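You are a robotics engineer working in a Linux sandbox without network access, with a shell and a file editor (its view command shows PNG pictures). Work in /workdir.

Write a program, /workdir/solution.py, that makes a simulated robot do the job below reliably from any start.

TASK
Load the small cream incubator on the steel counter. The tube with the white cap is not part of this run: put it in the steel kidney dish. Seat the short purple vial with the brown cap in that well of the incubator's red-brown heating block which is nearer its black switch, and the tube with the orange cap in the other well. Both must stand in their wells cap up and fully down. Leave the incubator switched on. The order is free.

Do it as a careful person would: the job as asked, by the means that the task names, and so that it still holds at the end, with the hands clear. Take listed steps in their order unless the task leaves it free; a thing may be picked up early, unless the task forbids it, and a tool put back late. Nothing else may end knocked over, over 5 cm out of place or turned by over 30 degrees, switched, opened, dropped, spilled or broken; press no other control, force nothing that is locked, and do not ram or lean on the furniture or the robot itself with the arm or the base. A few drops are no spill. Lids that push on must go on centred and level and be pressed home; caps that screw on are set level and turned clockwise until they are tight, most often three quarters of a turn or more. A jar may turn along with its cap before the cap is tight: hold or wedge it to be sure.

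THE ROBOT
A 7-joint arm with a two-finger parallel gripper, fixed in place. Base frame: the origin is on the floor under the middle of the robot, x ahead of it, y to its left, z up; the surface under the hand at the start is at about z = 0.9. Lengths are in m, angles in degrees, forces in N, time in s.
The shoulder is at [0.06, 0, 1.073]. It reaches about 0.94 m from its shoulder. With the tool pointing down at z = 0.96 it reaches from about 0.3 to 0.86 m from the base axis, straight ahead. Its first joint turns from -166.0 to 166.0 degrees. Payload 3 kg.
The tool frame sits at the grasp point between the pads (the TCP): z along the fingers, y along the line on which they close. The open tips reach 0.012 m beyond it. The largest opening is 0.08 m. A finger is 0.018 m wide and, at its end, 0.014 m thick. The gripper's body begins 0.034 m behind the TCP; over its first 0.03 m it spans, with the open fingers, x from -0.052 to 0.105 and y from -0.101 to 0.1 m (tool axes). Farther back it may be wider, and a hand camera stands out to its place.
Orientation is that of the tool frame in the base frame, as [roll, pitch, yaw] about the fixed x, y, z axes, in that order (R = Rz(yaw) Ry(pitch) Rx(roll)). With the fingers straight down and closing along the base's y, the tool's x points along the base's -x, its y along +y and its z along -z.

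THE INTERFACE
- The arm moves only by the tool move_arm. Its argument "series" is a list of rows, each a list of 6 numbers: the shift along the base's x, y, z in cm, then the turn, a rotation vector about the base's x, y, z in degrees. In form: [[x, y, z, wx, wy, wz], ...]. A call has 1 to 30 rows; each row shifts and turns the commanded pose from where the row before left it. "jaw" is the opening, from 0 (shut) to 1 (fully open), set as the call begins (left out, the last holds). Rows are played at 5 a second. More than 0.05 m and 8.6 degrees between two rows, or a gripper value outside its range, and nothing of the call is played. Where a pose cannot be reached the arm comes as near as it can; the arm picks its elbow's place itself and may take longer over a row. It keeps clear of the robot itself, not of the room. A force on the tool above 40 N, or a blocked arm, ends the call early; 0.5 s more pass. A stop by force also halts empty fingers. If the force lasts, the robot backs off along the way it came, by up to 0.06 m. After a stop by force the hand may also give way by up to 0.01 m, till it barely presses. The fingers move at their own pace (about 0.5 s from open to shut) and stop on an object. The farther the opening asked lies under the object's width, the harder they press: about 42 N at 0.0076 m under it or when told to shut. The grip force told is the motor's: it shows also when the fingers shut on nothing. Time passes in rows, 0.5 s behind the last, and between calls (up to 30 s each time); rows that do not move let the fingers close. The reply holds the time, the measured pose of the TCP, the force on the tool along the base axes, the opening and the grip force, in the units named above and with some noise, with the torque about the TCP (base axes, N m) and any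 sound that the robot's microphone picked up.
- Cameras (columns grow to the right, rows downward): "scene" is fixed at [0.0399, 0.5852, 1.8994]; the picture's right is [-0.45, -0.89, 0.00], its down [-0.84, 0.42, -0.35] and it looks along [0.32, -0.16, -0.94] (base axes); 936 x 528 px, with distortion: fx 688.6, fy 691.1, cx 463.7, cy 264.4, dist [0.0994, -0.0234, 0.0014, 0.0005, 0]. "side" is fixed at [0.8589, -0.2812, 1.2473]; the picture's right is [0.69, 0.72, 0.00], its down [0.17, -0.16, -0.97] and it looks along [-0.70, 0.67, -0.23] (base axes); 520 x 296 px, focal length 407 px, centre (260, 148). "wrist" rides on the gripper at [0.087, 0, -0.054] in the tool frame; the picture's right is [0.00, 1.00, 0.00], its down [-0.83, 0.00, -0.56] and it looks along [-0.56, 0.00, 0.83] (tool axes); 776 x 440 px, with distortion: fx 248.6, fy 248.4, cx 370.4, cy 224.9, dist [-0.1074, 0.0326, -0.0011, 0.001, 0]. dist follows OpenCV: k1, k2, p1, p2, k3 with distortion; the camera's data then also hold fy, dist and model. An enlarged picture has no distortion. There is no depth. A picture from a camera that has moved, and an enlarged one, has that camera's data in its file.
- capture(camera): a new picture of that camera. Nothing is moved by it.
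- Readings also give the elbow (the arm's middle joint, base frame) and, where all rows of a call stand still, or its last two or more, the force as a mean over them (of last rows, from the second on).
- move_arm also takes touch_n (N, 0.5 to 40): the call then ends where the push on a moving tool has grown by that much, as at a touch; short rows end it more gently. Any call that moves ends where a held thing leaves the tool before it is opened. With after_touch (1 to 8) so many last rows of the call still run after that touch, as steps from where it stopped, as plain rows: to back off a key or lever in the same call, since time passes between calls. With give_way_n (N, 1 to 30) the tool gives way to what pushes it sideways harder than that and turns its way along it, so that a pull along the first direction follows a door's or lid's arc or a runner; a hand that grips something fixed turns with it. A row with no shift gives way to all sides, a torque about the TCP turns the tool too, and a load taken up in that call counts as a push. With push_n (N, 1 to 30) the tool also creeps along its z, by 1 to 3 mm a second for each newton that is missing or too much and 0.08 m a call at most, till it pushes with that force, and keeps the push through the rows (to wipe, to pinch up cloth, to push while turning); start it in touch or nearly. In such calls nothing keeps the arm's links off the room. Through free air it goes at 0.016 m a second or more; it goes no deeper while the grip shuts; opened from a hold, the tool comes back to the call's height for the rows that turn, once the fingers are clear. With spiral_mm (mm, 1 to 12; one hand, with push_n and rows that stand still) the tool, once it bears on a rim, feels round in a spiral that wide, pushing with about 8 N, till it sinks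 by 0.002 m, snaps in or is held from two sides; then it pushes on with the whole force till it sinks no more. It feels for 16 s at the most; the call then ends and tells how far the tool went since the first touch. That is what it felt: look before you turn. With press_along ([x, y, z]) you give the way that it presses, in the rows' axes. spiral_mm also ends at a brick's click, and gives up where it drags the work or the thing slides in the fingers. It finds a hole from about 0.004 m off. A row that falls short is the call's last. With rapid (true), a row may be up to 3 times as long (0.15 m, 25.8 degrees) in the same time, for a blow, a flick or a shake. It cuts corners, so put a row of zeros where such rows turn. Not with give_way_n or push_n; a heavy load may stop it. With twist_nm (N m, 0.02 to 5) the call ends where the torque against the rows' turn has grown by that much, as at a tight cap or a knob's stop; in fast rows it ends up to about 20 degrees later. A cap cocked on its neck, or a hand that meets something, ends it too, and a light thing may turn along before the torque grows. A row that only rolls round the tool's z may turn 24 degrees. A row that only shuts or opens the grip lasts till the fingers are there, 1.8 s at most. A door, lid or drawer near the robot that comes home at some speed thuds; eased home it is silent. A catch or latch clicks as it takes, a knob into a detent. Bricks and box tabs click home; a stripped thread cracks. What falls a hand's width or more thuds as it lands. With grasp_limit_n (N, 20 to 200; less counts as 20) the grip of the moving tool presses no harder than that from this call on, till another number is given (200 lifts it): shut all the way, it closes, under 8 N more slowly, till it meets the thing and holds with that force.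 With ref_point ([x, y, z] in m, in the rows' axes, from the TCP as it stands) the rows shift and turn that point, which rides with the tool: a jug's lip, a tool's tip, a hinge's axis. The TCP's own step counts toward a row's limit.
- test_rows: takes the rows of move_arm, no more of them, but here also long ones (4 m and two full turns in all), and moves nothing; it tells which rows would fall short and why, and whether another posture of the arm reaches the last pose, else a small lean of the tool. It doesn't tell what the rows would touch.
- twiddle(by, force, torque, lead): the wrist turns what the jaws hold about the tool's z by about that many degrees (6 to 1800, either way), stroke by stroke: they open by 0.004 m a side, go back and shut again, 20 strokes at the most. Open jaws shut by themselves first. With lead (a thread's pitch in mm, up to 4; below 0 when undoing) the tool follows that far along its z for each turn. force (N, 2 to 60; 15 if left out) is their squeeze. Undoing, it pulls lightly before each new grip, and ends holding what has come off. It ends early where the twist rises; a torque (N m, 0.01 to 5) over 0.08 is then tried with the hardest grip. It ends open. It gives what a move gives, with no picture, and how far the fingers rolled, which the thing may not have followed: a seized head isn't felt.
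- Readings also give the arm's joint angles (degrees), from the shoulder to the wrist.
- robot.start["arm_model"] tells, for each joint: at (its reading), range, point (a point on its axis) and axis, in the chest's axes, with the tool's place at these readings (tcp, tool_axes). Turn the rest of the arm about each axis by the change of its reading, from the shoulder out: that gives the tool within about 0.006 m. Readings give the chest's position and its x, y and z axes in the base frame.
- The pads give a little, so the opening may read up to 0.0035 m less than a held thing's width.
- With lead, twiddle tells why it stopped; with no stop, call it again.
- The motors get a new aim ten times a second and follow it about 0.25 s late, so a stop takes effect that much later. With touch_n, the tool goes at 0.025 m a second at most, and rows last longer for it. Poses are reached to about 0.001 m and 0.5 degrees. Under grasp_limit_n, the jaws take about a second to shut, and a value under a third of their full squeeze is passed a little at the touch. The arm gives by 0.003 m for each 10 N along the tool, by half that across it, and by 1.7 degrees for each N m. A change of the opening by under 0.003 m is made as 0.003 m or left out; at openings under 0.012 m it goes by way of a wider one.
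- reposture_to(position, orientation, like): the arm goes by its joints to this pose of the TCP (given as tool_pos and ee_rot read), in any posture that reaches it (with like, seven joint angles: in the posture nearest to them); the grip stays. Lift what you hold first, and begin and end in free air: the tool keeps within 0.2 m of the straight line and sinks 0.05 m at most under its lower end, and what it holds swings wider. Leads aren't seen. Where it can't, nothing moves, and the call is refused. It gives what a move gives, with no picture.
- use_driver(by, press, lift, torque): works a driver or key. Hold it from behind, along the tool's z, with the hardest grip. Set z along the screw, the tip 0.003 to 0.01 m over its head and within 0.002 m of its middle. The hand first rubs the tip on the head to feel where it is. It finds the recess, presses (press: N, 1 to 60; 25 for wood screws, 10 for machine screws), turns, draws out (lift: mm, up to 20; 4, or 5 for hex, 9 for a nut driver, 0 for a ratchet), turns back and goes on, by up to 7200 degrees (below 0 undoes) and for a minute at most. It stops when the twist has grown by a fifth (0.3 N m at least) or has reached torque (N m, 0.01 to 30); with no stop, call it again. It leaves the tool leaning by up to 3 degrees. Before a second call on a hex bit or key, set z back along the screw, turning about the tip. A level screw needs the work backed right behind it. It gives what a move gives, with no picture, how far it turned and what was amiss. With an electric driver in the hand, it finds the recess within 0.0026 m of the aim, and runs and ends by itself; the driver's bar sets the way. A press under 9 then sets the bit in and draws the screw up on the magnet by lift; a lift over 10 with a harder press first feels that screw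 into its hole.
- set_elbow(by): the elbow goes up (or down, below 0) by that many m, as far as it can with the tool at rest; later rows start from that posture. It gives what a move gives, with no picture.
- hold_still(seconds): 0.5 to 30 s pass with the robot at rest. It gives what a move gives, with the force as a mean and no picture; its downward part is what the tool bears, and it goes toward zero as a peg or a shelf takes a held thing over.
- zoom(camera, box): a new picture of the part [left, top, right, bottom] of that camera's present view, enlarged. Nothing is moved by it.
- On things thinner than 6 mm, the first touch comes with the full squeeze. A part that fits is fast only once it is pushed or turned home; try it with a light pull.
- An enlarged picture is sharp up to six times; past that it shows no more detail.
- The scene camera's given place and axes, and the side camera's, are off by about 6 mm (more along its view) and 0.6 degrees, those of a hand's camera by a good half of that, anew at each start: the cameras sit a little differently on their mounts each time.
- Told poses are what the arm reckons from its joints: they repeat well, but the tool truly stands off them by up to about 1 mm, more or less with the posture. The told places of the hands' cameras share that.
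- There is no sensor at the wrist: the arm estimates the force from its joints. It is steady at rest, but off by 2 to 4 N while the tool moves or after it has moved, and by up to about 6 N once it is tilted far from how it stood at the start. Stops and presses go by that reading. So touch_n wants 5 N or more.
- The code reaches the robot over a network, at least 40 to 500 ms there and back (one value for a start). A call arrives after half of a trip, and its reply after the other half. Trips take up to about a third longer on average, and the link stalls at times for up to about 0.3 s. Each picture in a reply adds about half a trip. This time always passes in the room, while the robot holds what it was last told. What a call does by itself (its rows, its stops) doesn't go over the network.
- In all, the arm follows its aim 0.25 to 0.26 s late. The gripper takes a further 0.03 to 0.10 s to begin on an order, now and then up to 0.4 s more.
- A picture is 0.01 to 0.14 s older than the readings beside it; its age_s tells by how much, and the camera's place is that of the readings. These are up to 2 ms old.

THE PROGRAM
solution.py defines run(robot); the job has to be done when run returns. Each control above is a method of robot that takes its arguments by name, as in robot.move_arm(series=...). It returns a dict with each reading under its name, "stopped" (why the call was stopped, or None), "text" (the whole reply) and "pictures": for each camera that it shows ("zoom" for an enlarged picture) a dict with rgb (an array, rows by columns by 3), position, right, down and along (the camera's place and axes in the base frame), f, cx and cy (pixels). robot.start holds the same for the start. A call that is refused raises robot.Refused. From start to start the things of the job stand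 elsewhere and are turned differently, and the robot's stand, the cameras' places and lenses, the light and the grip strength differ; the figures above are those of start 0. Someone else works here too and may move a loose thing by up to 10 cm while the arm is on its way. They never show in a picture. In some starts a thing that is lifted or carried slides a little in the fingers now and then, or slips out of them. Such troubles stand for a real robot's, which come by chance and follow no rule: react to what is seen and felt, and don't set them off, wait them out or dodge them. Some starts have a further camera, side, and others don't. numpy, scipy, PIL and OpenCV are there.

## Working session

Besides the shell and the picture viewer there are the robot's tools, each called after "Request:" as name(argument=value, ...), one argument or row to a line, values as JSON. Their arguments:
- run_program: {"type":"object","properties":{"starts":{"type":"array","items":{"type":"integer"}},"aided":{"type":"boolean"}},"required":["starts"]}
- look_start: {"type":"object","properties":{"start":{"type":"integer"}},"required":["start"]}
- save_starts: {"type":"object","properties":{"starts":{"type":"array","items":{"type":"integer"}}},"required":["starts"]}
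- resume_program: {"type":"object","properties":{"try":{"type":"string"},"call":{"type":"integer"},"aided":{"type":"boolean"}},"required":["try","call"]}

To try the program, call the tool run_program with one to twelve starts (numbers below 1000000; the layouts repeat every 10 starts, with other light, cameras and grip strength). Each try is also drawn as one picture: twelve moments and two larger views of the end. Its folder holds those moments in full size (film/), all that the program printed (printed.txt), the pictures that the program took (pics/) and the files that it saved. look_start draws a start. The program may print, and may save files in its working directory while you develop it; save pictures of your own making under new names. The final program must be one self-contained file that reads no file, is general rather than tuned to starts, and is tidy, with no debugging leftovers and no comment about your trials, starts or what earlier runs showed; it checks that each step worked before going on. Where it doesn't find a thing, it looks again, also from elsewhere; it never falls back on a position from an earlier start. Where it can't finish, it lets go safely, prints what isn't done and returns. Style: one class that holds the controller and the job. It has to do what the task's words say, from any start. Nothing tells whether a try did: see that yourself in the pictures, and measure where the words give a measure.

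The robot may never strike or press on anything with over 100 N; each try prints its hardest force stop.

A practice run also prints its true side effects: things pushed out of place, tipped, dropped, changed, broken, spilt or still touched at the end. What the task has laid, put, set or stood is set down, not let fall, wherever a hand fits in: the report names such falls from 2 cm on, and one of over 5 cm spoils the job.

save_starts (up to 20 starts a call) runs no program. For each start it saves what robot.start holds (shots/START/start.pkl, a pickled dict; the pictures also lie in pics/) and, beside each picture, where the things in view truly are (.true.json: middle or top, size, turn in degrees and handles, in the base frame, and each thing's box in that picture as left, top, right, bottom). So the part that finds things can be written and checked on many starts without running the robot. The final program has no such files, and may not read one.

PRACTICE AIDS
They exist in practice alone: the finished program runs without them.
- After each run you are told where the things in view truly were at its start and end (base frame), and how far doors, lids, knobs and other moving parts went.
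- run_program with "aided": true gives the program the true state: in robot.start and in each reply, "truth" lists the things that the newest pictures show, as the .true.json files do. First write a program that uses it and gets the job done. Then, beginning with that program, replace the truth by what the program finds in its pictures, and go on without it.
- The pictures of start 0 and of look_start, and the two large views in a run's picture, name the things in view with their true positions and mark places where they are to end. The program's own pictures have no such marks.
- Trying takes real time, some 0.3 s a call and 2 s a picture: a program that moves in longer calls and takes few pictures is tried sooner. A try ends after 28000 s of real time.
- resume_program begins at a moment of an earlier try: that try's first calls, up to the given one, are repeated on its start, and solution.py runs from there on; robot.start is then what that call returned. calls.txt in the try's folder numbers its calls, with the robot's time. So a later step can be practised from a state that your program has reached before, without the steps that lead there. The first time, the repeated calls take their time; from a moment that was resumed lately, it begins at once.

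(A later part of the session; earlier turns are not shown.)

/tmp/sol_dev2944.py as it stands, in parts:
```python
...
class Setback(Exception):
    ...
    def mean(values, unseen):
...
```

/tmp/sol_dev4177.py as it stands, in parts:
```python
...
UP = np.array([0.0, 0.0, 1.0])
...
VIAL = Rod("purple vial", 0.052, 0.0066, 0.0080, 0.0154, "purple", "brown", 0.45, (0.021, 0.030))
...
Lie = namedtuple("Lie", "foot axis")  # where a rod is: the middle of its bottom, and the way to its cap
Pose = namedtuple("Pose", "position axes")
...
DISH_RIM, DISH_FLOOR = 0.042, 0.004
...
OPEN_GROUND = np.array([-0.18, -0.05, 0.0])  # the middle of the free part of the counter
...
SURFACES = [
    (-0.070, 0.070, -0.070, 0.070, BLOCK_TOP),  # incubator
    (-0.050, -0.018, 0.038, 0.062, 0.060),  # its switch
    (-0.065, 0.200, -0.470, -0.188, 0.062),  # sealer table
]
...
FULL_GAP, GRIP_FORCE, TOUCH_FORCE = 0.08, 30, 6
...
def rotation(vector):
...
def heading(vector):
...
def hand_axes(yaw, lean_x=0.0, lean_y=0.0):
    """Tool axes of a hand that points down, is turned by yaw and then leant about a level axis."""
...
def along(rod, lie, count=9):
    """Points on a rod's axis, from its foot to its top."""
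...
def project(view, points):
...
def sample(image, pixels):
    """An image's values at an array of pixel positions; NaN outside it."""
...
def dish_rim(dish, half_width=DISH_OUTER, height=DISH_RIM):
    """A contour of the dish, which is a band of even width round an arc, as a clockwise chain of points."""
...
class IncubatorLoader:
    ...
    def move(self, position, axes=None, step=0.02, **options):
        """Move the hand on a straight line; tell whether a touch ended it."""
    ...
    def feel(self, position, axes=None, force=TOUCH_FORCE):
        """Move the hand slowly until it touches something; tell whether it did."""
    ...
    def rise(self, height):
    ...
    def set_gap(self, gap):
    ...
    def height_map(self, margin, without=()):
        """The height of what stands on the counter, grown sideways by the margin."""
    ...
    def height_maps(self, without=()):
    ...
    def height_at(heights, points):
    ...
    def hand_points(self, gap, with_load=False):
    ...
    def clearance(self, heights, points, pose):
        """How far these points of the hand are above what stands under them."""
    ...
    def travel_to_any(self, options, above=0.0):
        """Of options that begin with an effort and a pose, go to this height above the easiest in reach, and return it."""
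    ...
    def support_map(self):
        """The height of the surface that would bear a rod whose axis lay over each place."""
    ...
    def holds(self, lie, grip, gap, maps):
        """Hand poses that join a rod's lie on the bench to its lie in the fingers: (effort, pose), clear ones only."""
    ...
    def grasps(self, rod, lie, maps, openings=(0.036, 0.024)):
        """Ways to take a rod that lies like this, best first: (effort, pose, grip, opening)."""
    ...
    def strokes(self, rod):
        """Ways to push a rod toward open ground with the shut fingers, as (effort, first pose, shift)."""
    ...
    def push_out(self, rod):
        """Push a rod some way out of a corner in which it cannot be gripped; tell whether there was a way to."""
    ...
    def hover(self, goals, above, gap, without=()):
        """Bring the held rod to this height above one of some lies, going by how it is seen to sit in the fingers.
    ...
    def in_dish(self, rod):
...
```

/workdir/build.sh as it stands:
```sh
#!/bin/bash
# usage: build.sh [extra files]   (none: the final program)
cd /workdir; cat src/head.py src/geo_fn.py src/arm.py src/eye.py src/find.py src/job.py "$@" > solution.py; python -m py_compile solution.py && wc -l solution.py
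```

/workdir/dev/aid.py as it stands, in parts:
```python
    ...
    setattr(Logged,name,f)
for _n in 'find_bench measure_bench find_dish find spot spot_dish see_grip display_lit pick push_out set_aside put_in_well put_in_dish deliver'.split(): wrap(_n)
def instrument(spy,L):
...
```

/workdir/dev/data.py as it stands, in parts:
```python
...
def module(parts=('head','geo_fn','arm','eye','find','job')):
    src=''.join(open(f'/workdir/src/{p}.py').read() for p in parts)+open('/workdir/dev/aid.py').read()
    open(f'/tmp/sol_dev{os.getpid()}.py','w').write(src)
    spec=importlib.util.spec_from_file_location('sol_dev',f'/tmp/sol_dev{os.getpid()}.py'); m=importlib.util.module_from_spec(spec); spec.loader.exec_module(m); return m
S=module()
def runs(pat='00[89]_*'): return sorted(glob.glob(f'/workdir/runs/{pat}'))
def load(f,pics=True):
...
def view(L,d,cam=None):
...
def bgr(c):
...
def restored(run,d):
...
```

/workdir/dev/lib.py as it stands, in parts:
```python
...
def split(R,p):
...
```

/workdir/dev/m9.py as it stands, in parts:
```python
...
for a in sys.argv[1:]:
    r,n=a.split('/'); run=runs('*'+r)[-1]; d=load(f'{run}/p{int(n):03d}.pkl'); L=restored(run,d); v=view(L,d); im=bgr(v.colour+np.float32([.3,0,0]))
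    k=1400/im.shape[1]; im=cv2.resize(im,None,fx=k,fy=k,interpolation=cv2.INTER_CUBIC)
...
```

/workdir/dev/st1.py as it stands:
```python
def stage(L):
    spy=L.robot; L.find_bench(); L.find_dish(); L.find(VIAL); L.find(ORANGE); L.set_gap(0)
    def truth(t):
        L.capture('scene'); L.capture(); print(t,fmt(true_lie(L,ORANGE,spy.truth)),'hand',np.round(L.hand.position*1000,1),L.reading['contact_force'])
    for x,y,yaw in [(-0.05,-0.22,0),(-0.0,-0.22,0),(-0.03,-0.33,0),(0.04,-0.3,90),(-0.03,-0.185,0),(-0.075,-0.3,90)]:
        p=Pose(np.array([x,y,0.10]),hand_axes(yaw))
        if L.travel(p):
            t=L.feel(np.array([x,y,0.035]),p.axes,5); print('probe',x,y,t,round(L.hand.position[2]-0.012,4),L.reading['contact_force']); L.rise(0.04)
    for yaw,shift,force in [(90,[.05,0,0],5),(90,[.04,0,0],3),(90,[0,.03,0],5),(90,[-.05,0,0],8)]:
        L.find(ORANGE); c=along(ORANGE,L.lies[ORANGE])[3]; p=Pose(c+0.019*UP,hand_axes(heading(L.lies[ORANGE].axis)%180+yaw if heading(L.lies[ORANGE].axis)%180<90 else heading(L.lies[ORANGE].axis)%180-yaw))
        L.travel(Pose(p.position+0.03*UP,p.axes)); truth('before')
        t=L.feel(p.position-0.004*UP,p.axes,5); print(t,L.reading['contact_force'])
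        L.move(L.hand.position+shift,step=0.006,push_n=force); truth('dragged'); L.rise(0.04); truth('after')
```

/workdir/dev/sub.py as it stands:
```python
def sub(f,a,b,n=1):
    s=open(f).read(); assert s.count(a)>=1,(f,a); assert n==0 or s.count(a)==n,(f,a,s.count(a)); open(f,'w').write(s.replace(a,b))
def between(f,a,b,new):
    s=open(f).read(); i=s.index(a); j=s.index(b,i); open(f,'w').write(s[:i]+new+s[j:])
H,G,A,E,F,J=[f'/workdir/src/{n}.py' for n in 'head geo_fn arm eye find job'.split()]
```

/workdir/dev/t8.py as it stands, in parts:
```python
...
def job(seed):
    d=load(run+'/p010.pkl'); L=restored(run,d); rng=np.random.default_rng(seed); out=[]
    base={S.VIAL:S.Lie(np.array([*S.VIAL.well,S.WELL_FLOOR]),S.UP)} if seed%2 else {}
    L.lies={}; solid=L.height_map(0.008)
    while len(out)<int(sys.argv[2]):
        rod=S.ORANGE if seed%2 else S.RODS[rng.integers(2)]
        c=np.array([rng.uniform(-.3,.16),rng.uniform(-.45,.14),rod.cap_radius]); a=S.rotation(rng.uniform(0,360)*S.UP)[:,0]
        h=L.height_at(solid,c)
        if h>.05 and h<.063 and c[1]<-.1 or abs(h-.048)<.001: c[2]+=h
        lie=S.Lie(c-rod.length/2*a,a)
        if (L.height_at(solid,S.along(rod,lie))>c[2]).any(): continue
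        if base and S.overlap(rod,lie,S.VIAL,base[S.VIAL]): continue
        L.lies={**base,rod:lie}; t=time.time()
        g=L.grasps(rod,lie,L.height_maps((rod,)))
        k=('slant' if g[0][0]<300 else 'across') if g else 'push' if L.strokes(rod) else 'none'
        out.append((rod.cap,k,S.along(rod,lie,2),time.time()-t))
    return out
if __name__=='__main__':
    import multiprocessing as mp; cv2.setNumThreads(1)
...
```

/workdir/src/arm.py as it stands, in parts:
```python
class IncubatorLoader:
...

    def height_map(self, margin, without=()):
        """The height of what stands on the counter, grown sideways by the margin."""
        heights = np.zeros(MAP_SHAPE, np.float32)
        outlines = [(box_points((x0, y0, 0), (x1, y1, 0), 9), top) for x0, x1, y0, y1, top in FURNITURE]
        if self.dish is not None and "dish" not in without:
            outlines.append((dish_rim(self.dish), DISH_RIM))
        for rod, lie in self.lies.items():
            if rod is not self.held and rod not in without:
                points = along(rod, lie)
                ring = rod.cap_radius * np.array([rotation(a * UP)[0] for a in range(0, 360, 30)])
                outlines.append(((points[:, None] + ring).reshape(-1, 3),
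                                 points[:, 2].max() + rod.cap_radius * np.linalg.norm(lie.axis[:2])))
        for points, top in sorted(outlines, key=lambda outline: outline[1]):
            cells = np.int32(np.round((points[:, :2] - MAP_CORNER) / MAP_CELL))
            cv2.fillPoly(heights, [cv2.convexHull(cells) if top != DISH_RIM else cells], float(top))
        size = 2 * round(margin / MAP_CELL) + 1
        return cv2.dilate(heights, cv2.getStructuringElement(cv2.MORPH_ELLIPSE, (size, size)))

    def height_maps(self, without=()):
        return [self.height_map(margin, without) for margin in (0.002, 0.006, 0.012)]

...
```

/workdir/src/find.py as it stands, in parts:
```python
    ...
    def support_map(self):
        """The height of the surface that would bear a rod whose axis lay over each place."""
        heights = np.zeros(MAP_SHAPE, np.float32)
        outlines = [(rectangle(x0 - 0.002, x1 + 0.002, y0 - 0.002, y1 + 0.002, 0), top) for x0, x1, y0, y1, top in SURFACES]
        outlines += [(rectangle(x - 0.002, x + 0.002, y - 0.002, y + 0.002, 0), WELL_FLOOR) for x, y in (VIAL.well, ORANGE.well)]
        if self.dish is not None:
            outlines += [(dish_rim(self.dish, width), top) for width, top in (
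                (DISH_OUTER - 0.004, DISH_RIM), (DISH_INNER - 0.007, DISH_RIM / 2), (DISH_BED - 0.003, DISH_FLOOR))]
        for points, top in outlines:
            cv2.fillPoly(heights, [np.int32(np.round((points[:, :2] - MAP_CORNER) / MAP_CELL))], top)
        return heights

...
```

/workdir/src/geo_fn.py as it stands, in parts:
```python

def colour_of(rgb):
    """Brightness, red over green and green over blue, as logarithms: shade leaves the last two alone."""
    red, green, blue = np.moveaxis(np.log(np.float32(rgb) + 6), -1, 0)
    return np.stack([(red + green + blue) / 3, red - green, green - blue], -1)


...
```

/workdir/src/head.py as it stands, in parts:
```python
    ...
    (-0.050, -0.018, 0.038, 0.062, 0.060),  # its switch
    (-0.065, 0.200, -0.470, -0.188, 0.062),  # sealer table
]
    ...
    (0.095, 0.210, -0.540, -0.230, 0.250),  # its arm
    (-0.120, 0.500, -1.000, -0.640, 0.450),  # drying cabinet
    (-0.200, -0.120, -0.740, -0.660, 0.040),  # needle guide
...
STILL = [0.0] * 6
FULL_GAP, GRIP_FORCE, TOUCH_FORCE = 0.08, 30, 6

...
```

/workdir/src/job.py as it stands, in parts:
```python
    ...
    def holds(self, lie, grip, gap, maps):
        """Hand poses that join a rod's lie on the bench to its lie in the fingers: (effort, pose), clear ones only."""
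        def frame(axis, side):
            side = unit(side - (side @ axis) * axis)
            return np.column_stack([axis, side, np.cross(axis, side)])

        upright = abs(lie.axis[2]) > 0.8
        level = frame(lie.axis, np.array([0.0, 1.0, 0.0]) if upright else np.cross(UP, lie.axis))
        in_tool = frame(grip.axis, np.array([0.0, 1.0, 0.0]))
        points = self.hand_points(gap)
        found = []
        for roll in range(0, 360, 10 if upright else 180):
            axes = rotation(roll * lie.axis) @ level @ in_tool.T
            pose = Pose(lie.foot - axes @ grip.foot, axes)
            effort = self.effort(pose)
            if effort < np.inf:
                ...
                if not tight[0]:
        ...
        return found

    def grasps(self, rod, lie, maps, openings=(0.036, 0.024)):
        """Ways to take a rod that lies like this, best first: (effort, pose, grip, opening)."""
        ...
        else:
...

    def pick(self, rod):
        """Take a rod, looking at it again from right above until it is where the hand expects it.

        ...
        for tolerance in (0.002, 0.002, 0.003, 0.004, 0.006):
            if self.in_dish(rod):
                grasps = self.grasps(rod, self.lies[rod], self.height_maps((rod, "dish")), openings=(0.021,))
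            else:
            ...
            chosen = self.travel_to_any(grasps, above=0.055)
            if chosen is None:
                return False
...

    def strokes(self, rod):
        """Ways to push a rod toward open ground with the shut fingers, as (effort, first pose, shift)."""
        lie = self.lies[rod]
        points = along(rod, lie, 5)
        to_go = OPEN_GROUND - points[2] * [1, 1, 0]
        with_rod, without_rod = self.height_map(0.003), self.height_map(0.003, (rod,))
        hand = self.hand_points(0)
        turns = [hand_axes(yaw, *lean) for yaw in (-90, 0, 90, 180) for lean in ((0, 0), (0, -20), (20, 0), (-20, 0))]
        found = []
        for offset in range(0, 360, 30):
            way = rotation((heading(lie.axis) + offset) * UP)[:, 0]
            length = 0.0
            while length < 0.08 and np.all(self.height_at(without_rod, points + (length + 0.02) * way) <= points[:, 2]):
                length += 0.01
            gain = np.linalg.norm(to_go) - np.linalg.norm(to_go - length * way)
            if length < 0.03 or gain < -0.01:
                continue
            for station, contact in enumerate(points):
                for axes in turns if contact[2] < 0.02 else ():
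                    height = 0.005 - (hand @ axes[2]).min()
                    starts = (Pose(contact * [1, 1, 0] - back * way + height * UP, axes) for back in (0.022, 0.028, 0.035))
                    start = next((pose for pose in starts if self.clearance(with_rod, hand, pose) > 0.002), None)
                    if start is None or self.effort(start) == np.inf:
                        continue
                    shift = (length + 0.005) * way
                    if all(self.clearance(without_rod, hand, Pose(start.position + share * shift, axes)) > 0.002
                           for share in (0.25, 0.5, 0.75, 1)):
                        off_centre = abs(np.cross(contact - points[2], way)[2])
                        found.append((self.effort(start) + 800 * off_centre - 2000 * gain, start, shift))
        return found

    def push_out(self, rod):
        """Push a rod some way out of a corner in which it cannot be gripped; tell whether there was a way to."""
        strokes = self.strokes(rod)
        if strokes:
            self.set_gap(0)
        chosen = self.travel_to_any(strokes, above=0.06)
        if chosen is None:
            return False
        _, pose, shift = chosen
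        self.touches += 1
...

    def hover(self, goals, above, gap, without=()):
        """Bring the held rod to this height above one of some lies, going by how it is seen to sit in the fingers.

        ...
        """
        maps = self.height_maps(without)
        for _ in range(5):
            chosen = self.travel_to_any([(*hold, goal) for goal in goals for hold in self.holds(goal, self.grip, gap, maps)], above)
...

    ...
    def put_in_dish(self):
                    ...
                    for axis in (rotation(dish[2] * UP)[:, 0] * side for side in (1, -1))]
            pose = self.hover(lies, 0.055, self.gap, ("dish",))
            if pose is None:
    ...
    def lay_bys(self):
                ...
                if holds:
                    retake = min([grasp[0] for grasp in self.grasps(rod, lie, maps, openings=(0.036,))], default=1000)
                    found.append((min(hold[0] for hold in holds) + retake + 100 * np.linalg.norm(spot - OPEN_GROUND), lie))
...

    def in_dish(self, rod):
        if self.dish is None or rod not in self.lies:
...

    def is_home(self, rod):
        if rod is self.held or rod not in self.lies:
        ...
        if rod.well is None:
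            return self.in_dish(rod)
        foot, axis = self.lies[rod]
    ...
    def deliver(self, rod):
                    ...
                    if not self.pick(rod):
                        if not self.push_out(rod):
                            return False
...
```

View /workdir/v/a.png

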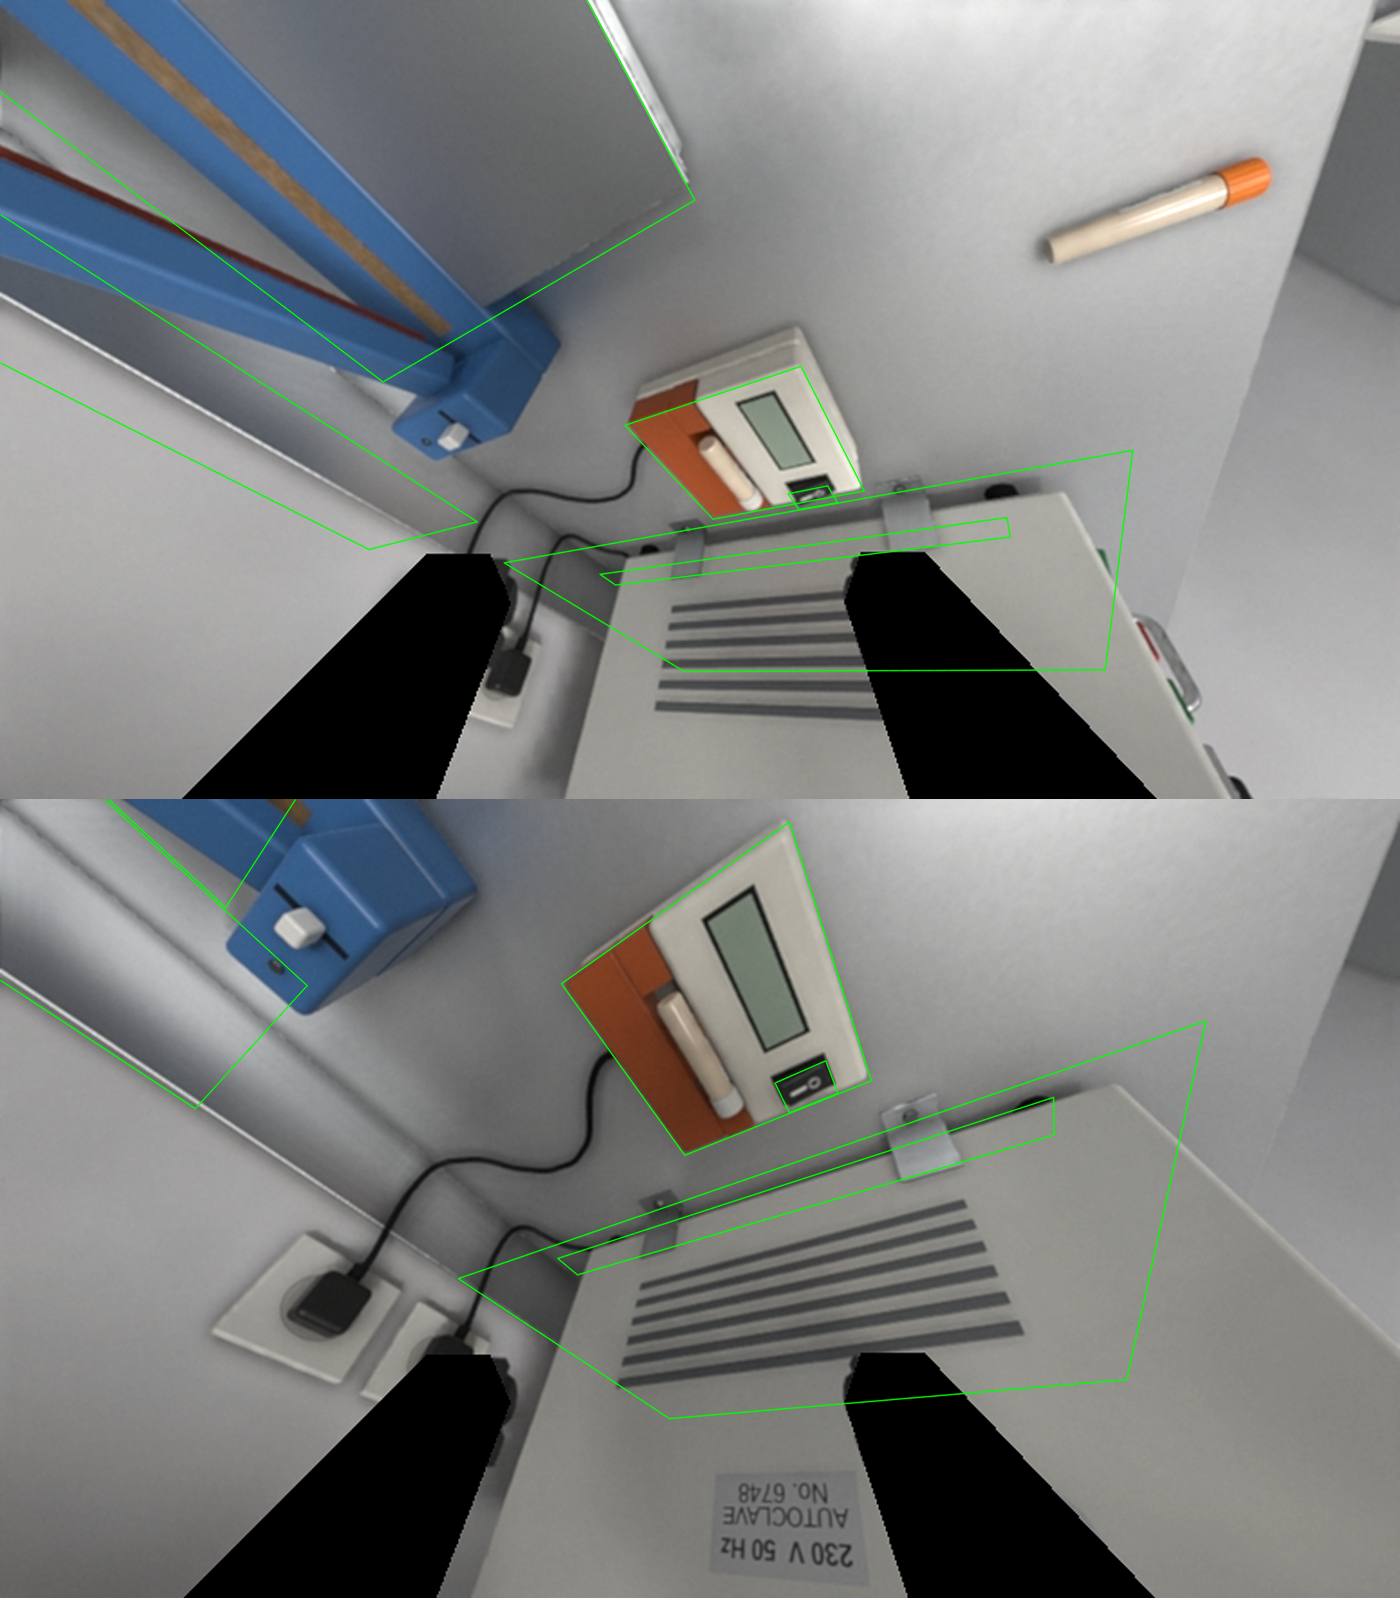

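```bash
cd /workdir/dev; cat > m10.py <<'EOF'
from data import *
def ortho(a,kind,level,u,w,cell=.0008):
    r,n=a.split('/'); run=runs('*'+r)[-1]; d=load(f'{run}/p{int(n):03d}.pkl'); L=restored(run,d); v=view(L,d)
    U,W=np.meshgrid(np.arange(*u,cell),np.arange(w[1],w[0],-cell)); C=np.full_like(U,level)
    P=np.stack({'z':[U,W,C],'y':[U,C,W],'x':[C,U,W]}[kind],-1)
    im=bgr(S.sample(v.colour,S.project(v,P))+np.float32([.2,0,0]))
    for t in np.arange(np.ceil(u[0]*20)/20,u[1],.05): c=int((t-u[0])/cell); cv2.line(im,(c,0),(c,2000),(0,200,0),1); cv2.putText(im,f'{t:.2f}',(c+2,12),0,.4,(0,255,255),1)
    for t in np.arange(np.ceil(w[0]*20)/20,w[1],.05): c=int((w[1]-t)/cell); cv2.line(im,(0,c),(2000,c),(0,200,0),1); cv2.putText(im,f'{t:.2f}',(2,c-2),0,.4,(0,255,255),1)
    return im
if __name__=='__main__':
    a=np.hstack([ortho(k,'z',.041,(-.12,.24),(-.54,-.08)) for k in ('010_start22/9','010_start22/12','010_start23/38')])
    b=np.hstack([ortho(k,'y',.16,(-.3,.24),(-.02,.3)) for k in ('010_start22/9','010_start22/11')])
    cv2.imwrite('/workdir/v/a.png',np.vstack([a,cv2.resize(b,(a.shape[1],b.shape[0]))]))
EOF
python m10.py
```

```text
(no output)
```

View /workdir/v/a.png

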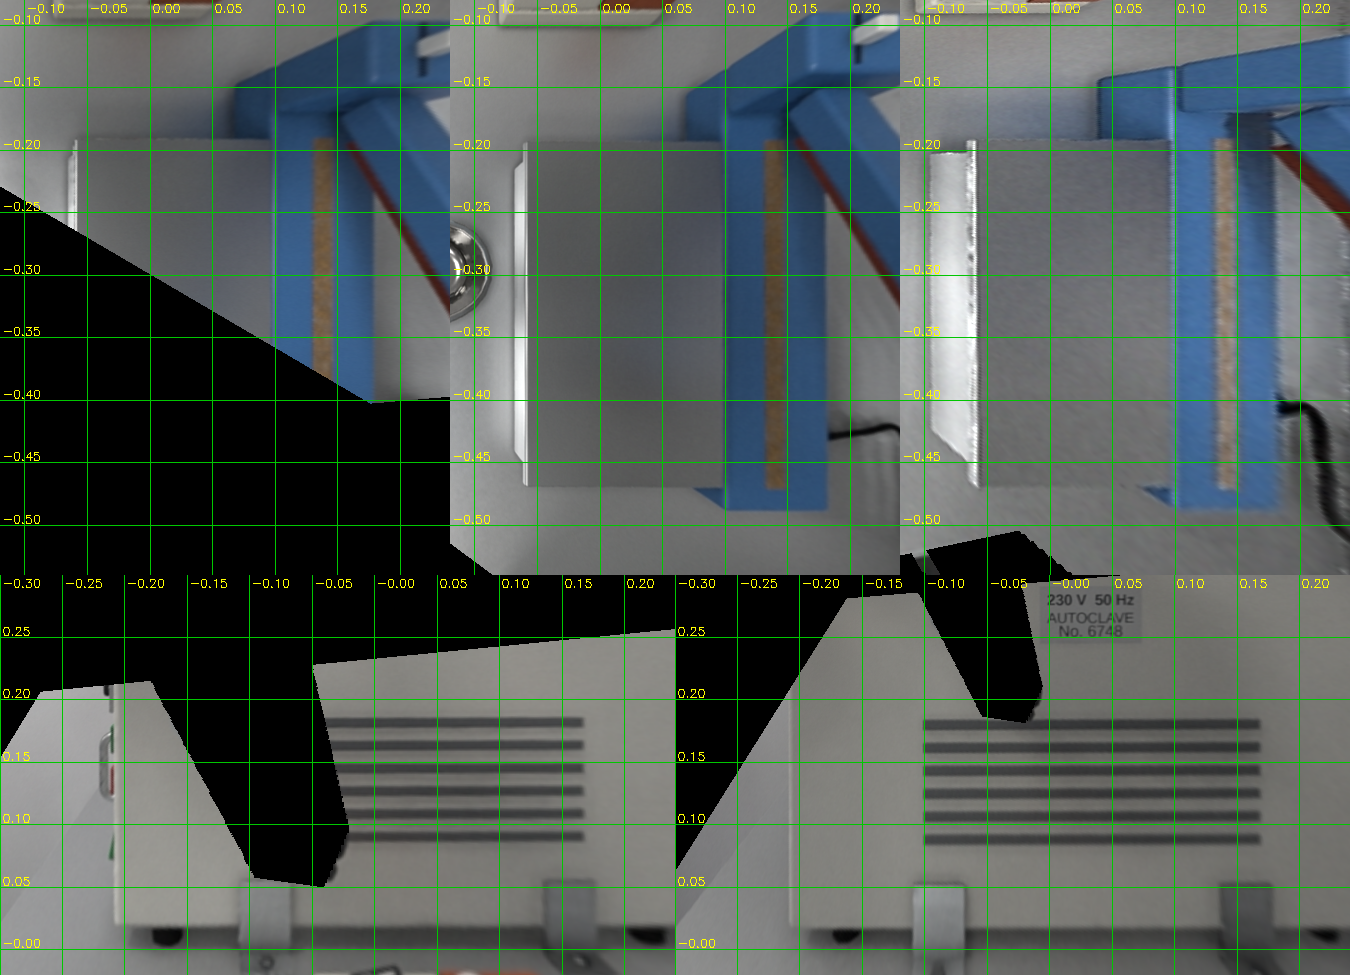

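```bash
cd /workdir/dev; python - <<'EOF'
from sub import *
between(H,'    (-0.065, 0.200, -0.470','    (-0.120, 0.500, -1.000','''    (-0.062, 0.185, -0.488, -0.191, 0.042),  # sealer table
]
FURNITURE = SURFACES + [
    (-0.212, 0.500, 0.154, 0.700, 0.600),  # autoclave
    (-0.260, -0.200, 0.180, 0.700, 0.600),  # its controls
    (-0.110, -0.064, 0.120, 0.160, 0.010),  # its brackets
    (0.133, 0.180, 0.120, 0.160, 0.010),
    (0.095, 0.190, -0.190, -0.125, 0.125),  # the sealer's hinge
    (0.105, 0.180, -0.300, -0.170, 0.170),  # its arm
    (0.105, 0.180, -0.540, -0.300, 0.250),
''')
sub('/workdir/dev/st1.py',"[(-0.05,-0.22,0),(-0.0,-0.22,0),(-0.03,-0.33,0),(0.04,-0.3,90),(-0.03,-0.185,0),(-0.075,-0.3,90)]","[]")
EOF
cd ..; ./build.sh dev/aid.py dev/st1.py
```

```text
1284 solution.py
```

Request:
run_program(
  starts=[23],
  aided=true,
)

```text
start 23: the program ran to its end; ended at 105 s after 91 calls; force stops 0; side effects: none; picture: runs/014_start23/film.png
truly, at the start (base frame, m): counterweight tube middle [0.726, 0.275, 0.956], turned -180.0 degrees; kidney dish middle [0.44, -0.141, 0.921], turned 88.0 degrees; spore test vial middle [0.416, 0.177, 0.926], turned 39.0 degrees; incubator left well top [0.731, 0.3, 0.92], turned -90.0 degrees; cell fluid tube middle [0.46, 0.21, 0.908], turned -90.0 degrees; incubator right well top [0.731, 0.24, 0.92], turned -90.0 degrees; incubator switch middle [0.676, 0.32, 0.953], turned to -12.0 degrees (shut -12.0, open 12.0); autoclave program dial middle [0.489, 0.485, 1.155], turned to 0.0 degrees (shut 0.0, open 140.0); autoclave lock lever middle [0.467, 0.578, 1.115], turned to 0.0 degrees (shut 0.0, open 90.0); autoclave start key middle [0.496, 0.473, 1.065], slid to -0.0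 (shut 0.0, open 0.003); autoclave stop key middle [0.496, 0.473, 1.03], slid to -0.0 (shut 0.0, open 0.003); autoclave switch middle [0.495, 0.473, 0.971], turned to 12.0 degrees (shut -12.0, open 12.0); autoclave door middle [0.494, 0.723, 1.09], turned to 0.0 degrees (shut 0.0, open 105.0)
truly, at the end (base frame, m): counterweight tube middle [0.726, 0.275, 0.956], turned -180.0 degrees; kidney dish middle [0.44, -0.141, 0.921], turned 88.0 degrees; spore test vial middle [0.416, 0.177, 0.926], turned 39.0 degrees; incubator left well top [0.731, 0.3, 0.92], turned -90.0 degrees; cell fluid tube middle [0.485, 0.222, 0.908], turned -90.0 degrees; incubator right well top [0.731, 0.24, 0.92], turned -90.0 degrees; incubator switch middle [0.676, 0.32, 0.953], turned to -12.0 degrees (shut -12.0, open 12.0); spore incubator middle [0.71, 0.27, 0.924], turned -90.0 degrees; autoclave switch middle [0.495, 0.473, 0.971], turned to 12.0 degrees (shut -12.0, open 12.0); autoclave stop key middle [0.496, 0.473, 1.03], slid to -0.0 (shut 0.0, open 0.003); autoclave start key middle [0.496, 0.473, 1.065], slid to -0.0 (shut 0.0, open 0.003); indicator drawer middle [0.611, 0.18, 0.689], slid to 0.0 (shut 0.0, open 0.46); autoclave program dial middle [0.489, 0.485, 1.155], turned to 0.0 degrees (shut 0.0, open 140.0); sealing time slider middle [0.838, 0.12, 1.008], slid to 0.012 (shut 0.0, open 0.024); autoclave lock lever middle [0.467, 0.578, 1.115], turned to 0.0 degrees (shut 0.0, open 90.0); heat sealer middle [0.773, -0.04, 0.95], turned -90.0 degrees
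truly, parts that move: incubator switch turns from -12 (shut) to 12 (open) degrees: -12 at the start, -12 to -12 on the way, -12 at the end; autoclave program dial turns from 0 (shut) to 140 (open) degrees: 0 at the start, 0 to 0 on the way, 0 at the end; autoclave lock lever turns from 0 (shut) to 90 (open) degrees: 0 at the start, 0 to 0 on the way, 0 at the end; autoclave start key slides from 0 (shut) to 3 (open) mm: -0 at the start, -0 to -0 on the way, -0 at the end; autoclave stop key slides from 0 (shut) to 3 (open) mm: -0 at the start, -0 to -0 on the way, -0 at the end; autoclave switch turns from -12 (shut) to 12 (open) degrees: 12 at the start, 12 to 12 on the way, 12 at the end; autoclave door turns from 0 (shut) to 105 (open) degrees: 0 at the start, 0 to 0 on the way, 0 at the end; sealing time slider slides from 0 (shut) to 24 (open) mm: 12 at the start, 12 to 12 on the way, 12 at the end
before foot [-211, -60, 11] az -180 tilt 90 hand [-239.6  -59.9   57.7] [0.5, 0.8, 0.6]
True [0.8, -0.3, 2.3]
dragged foot [-172, -59, 11] az -180 tilt 90 hand [-189.8  -60.3   30.6] [-1.7, 2.6, 4.7]
after foot [-172, -59, 11] az -180 tilt 90 hand [-189.7  -60.6   68.9] [-0.4, -0.1, -0.7]
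before foot [-172, -59, 11] az -180 tilt 90 hand [-201.2  -60.2   57.6] [0.7, 2.0, 0.9]
True [1.0, 1.1, 2.3]
dragged foot [-146, -59, 11] az -180 tilt 90 hand [-161.2  -58.4   30.8] [-1.3, -0.2, 3.9]
after foot [-147, -59, 11] az -180 tilt 90 hand [-162.   -59.1   69.7] [1.5, 1.3, -1.2]
before foot [-147, -59, 11] az -180 tilt 90 hand [-176.   -58.4   56.4] [0.1, 0.6, 1.3]
True [0.5, 1.4, 2.1]
dragged foot [-147, -49, 11] az -180 tilt 90 hand [-176.5  -28.6   29.4] [1.3, 0.3, 0.7]
after foot [-147, -49, 11] az -180 tilt 90 hand [-176.8  -28.2   69. ] [0.4, 1.4, -0.4]
before foot [-147, -49, 11] az -180 tilt 90 hand [-175.3  -47.1   58.4] [0.3, 0.4, 0.3]
True [0.3, 1.6, 0.7]
dragged foot [-186, -48, 11] az -180 tilt 90 hand [-223.8  -47.7   30.8] [6.8, -0.2, 8.7]
after foot [-186, -48, 11] az -180 tilt 90 hand [-225.7  -47.1   67.1] [0.3, 0.3, -0.2]
```

```bash
cd /workdir/dev; python - <<'EOF'
from sub import *
sub(H,'''def colour_of(rgb):''','''def side_grip(station, pitch):
    """The lie in the tool frame of a rod taken from the side, this far from its foot, with the fingertips just off the ground.

    At pitch 0 its cap points toward the wrist camera, at 90 away from the hand.
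    """
    axis = rotation([0, -pitch, 0])[:, 0]
    down = np.sign(axis[0]) * np.cross(axis, [0, 1, 0])
    return Lie((0.012 * down[2] + 0.009 * abs(down[0]) - 0.0065) * down - station * axis, axis)


def colour_of(rgb):''')
sub(A,'''if self.dish is not None and "dish" not in without:''','''if self.dish is not None:''')
sub(A,'''    def height_map(self, margin, without=()):''','''    def height_map(self, margin, without=None):''')
sub(A,'''rod is not self.held and rod not in without:''','''rod not in (self.held, without):''')
sub(A,'''def height_maps(self, without=()):''','''def height_maps(self, without=None):''')
sub(J,'''        points = self.hand_points(gap)
        found = []
        for roll''','''        points = self.hand_body if self.over_dish(lie.foot + 0.026 * lie.axis) else self.hand_points(gap)
        found = []
        for roll''')
between(J,'    def grasps(','    def pick','''    def grasps(self, rod, lie, maps):
        """Ways to take a rod that lies like this so that it can go straight to its place: (effort, pose, grip, opening)."""
        aslant = side_grip(rod.length - (0.006 if rod is VIAL else 0.026), 225)
        if lie.axis[2] > 0.8:
            grips = [(Lie(np.array([0, 0, rod.length - 0.006]), -UP), 0), (aslant, 100)] if rod.well else [(aslant, 0)]
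        else:
            grips = [(aslant, 0)] if rod.well else [(side_grip(rod.length / 2, pitch), 0) for pitch in (0, 180)]
        openings = [(0.021, 0)] if self.over_dish(along(rod, lie).mean(0)) else [(0.036, 0), (0.024, 60)]
        return [(effort + penalty + extra, pose, grip, gap) for grip, penalty in grips for gap, extra in openings
                for effort, pose in self.holds(lie, grip, gap, maps)]

    def makeshift_grasps(self, rod, lie, maps):
        """Other ways to take a rod, good enough to move it to a better spot; askew, the fingers turn it as they close."""
        stations = (0.044, 0.028, 0.012) if rod is VIAL else (0.040, 0.056, 0.024, 0.073, 0.010)
        narrow = 0.021 if self.over_dish(along(rod, lie).mean(0)) else 0.024
        found = []
        for rank, station in enumerate(stations):
            for skew, gap, penalty in [(0, narrow + 0.008, 0), (0, narrow, 60), (30, 0.040, 200), (-30, 0.040, 200)]:
                axis = rotation(skew * UP) @ lie.axis
                turned = Lie(lie.foot + station * (lie.axis - axis), axis)
                points = along(rod, turned)
                if (skew or gap > narrow) and np.any(self.height_at(maps[1], points) > points[:, 2]):
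                    continue
                for pitch in (0, 180, 20, -20, 160, 200, 40, -40, 140, 220) + (-90,) * 0:
                    grip = side_grip(station, pitch)
                    found += [(effort + penalty + 25 * rank, pose, grip, gap) for effort, pose in self.holds(turned, grip, gap, maps)]
        return found

'''.replace(' + (-90,) * 0',''))
between(J,'            if self.in_dish(rod):\n                grasps','            if chosen is None','''            lie, maps = self.lies[rod], self.height_maps(without=rod)
            if self.gap > 0.042:
                self.set_gap(0.036)
            chosen = (self.travel_to_any(self.grasps(rod, lie, maps), above=0.055)
                      or self.travel_to_any(self.makeshift_grasps(rod, lie, maps), above=0.055))
''')
sub(J,'def hover(self, goals, above, gap, without=()):','def hover(self, goals, above, gap):')
sub(J,'maps = self.height_maps(without)\n','maps = self.height_maps()\n')
sub(J,'self.gap, ("dish",))','self.gap)')
sub(J,'self.grasps(rod, lie, maps, openings=(0.036,))]','self.grasps(rod, lie, maps)]')
between(J,'    def in_dish(','    def is_home','''    def over_dish(self, point):
        return self.dish is not None and cv2.pointPolygonTest(np.float32(dish_rim(self.dish)[:, :2]), point[:2].tolist(), False) > 0

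''')
sub(J,'''            return self.in_dish(rod)''','''            return all(point[2] < DISH_RIM and self.over_dish(point) for point in along(rod, self.lies[rod], 3))''')
between(J,'    def strokes(','    def hover','''    def strokes(self, rod):
        """Ways to move a rod toward open ground with the shut fingers: (effort, first pose, shift, force on top).

        They push it from behind, or they bear on its top and drag it lengthwise.
        """
        lie = self.lies[rod]
        points = along(rod, lie, 9)[1::2]
        middle = points.mean(0)
        to_go = OPEN_GROUND[:2] - middle[:2]
        with_rod, without_rod = self.height_map(0.003), self.height_map(0.003, without=rod)
        ground = self.height_at(self.support_map(), middle)
        hand = self.hand_points(0)
        turns = [hand_axes(yaw, *lean) for yaw in (-90, 0, 45, 90, 135, 180) for lean in ((0, 0), (0, -15), (15, 0), (-15, 0))]
        found = []
        for offset in range(0, 360, 30):
            way = rotation((heading(lie.axis) + offset) * UP)[:, 0]
            length = 0.0
            while length < 0.08 and np.all(self.height_at(without_rod, along(rod, lie) + (length + 0.02) * way) <= middle[2]):
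                length += 0.01
            gain = np.linalg.norm(to_go) - np.linalg.norm(to_go - length * way[:2])
            if length < 0.02 or gain < -0.01:
                continue
            lengthwise = offset % 180 == 0
            pushed = [middle - rod.length / 2 * way] if lengthwise else points
            starts = [(np.append(point[:2], ground + 0.005) - back * way, 0) for point in pushed for back in (0.024, 0.032)]
            starts += [(point + rod.cap_radius * UP, DRAG_FORCE) for point in points if lengthwise]
            for tip, force in starts:
                for axes in turns:
                    lowest = (hand @ axes[2]).min()
                    start = Pose(tip - 0.012 * axes[:, 2] * [1, 1, 0] - lowest * UP, axes)
                    effort = self.effort(start)
                    if effort < np.inf and (force or self.clearance(with_rod, hand, start) > 0.002) and all(
                            self.clearance(without_rod, hand, Pose(start.position + share * length * way, axes)) > 0.002
                            for share in (0, 0.25, 0.5, 0.75, 1)):
                        off_centre = abs(np.cross(tip - middle, way)[2])
                        found.append((effort + 800 * off_centre - 2000 * gain, start, length * way, force))
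        return found

    def work_free(self, rod):
        """Move a rod some way out of a corner in which it cannot be gripped; tell whether there was a way to."""
        self.set_gap(0)
        chosen = self.travel_to_any(self.strokes(rod), above=0.05)
        if chosen is None:
            return False
        _, (position, axes), shift, force = chosen
        self.touches += 1
        self.move([*position[:2], self.hand.position[2]], axes)
        touched = self.feel(position - 0.004 * bool(force) * UP, axes)
        if force:
            self.move(self.hand.position + shift, axes, step=0.006, push_n=force)
        elif not touched:
            self.move(position + shift, axes, touch_n=TOUCH_FORCE)
        foot, axis = self.lies[rod]
        self.lies[rod] = Lie(foot + (self.hand.position - position) * [0.8, 0.8, 0], axis)
        self.rise(0.05)
        return True

''')
sub(J,'self.push_out(rod)','self.work_free(rod)')
sub(H,'FULL_GAP, GRIP_FORCE, TOUCH_FORCE = 0.08, 30, 6','FULL_GAP = 0.08\nGRIP_FORCE, TOUCH_FORCE, DRAG_FORCE = 30, 6, 5')
sub('/workdir/dev/aid.py','push_out','work_free')
sub('/workdir/dev/t8.py','''        g=L.grasps(rod,lie,L.height_maps((rod,)))
        k=('slant' if g[0][0]<300 else 'across') if g else 'push' if L.strokes(rod) else 'none\'''','''        m=L.height_maps(rod)
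        k='slant' if L.grasps(rod,lie,m) else 'across' if L.makeshift_grasps(rod,lie,m) else 'push' if L.strokes(rod) else 'none\'''')
sub('/workdir/dev/t8.py','if h>.05 and h<.063 and c[1]<-.1 or','if abs(h-.042)<.001 and c[0]>-.05 or')
EOF
export OMP_NUM_THREADS=1 OPENBLAS_NUM_THREADS=1; time python t8.py 012_start23 110
```

```text
[-0.65 -0.27  0.18]
Counter({('orange', 'across'): 126, ('brown', 'across'): 67, ('white', 'across'): 57, ('orange', 'none'): 44, ('orange', 'slant'): 33, ('brown', 'none'): 29, ('brown', 'slant'): 22, ('white', 'none'): 18, ('orange', 'push'): 17, ('white', 'push'): 14, ('brown', 'push'): 13}) 0.3237416744232178Traceback (most recent call last):
  File "<stdin>", line 2, in <module>
  File "/workdir/dev/sub.py", line 2, in sub
    s=open(f).read(); assert s.count(a)>=1,(f,a); assert n==0 or s.count(a)==n,(f,a,s.count(a)); open(f,'w').write(s.replace(a,b))
                             ^^^^^^^^^^^^^
AssertionError: ('/workdir/src/head.py', 'def colour_of(rgb):')

real	0m13.655s
user	0m25.102s
sys	0m0.752s
```

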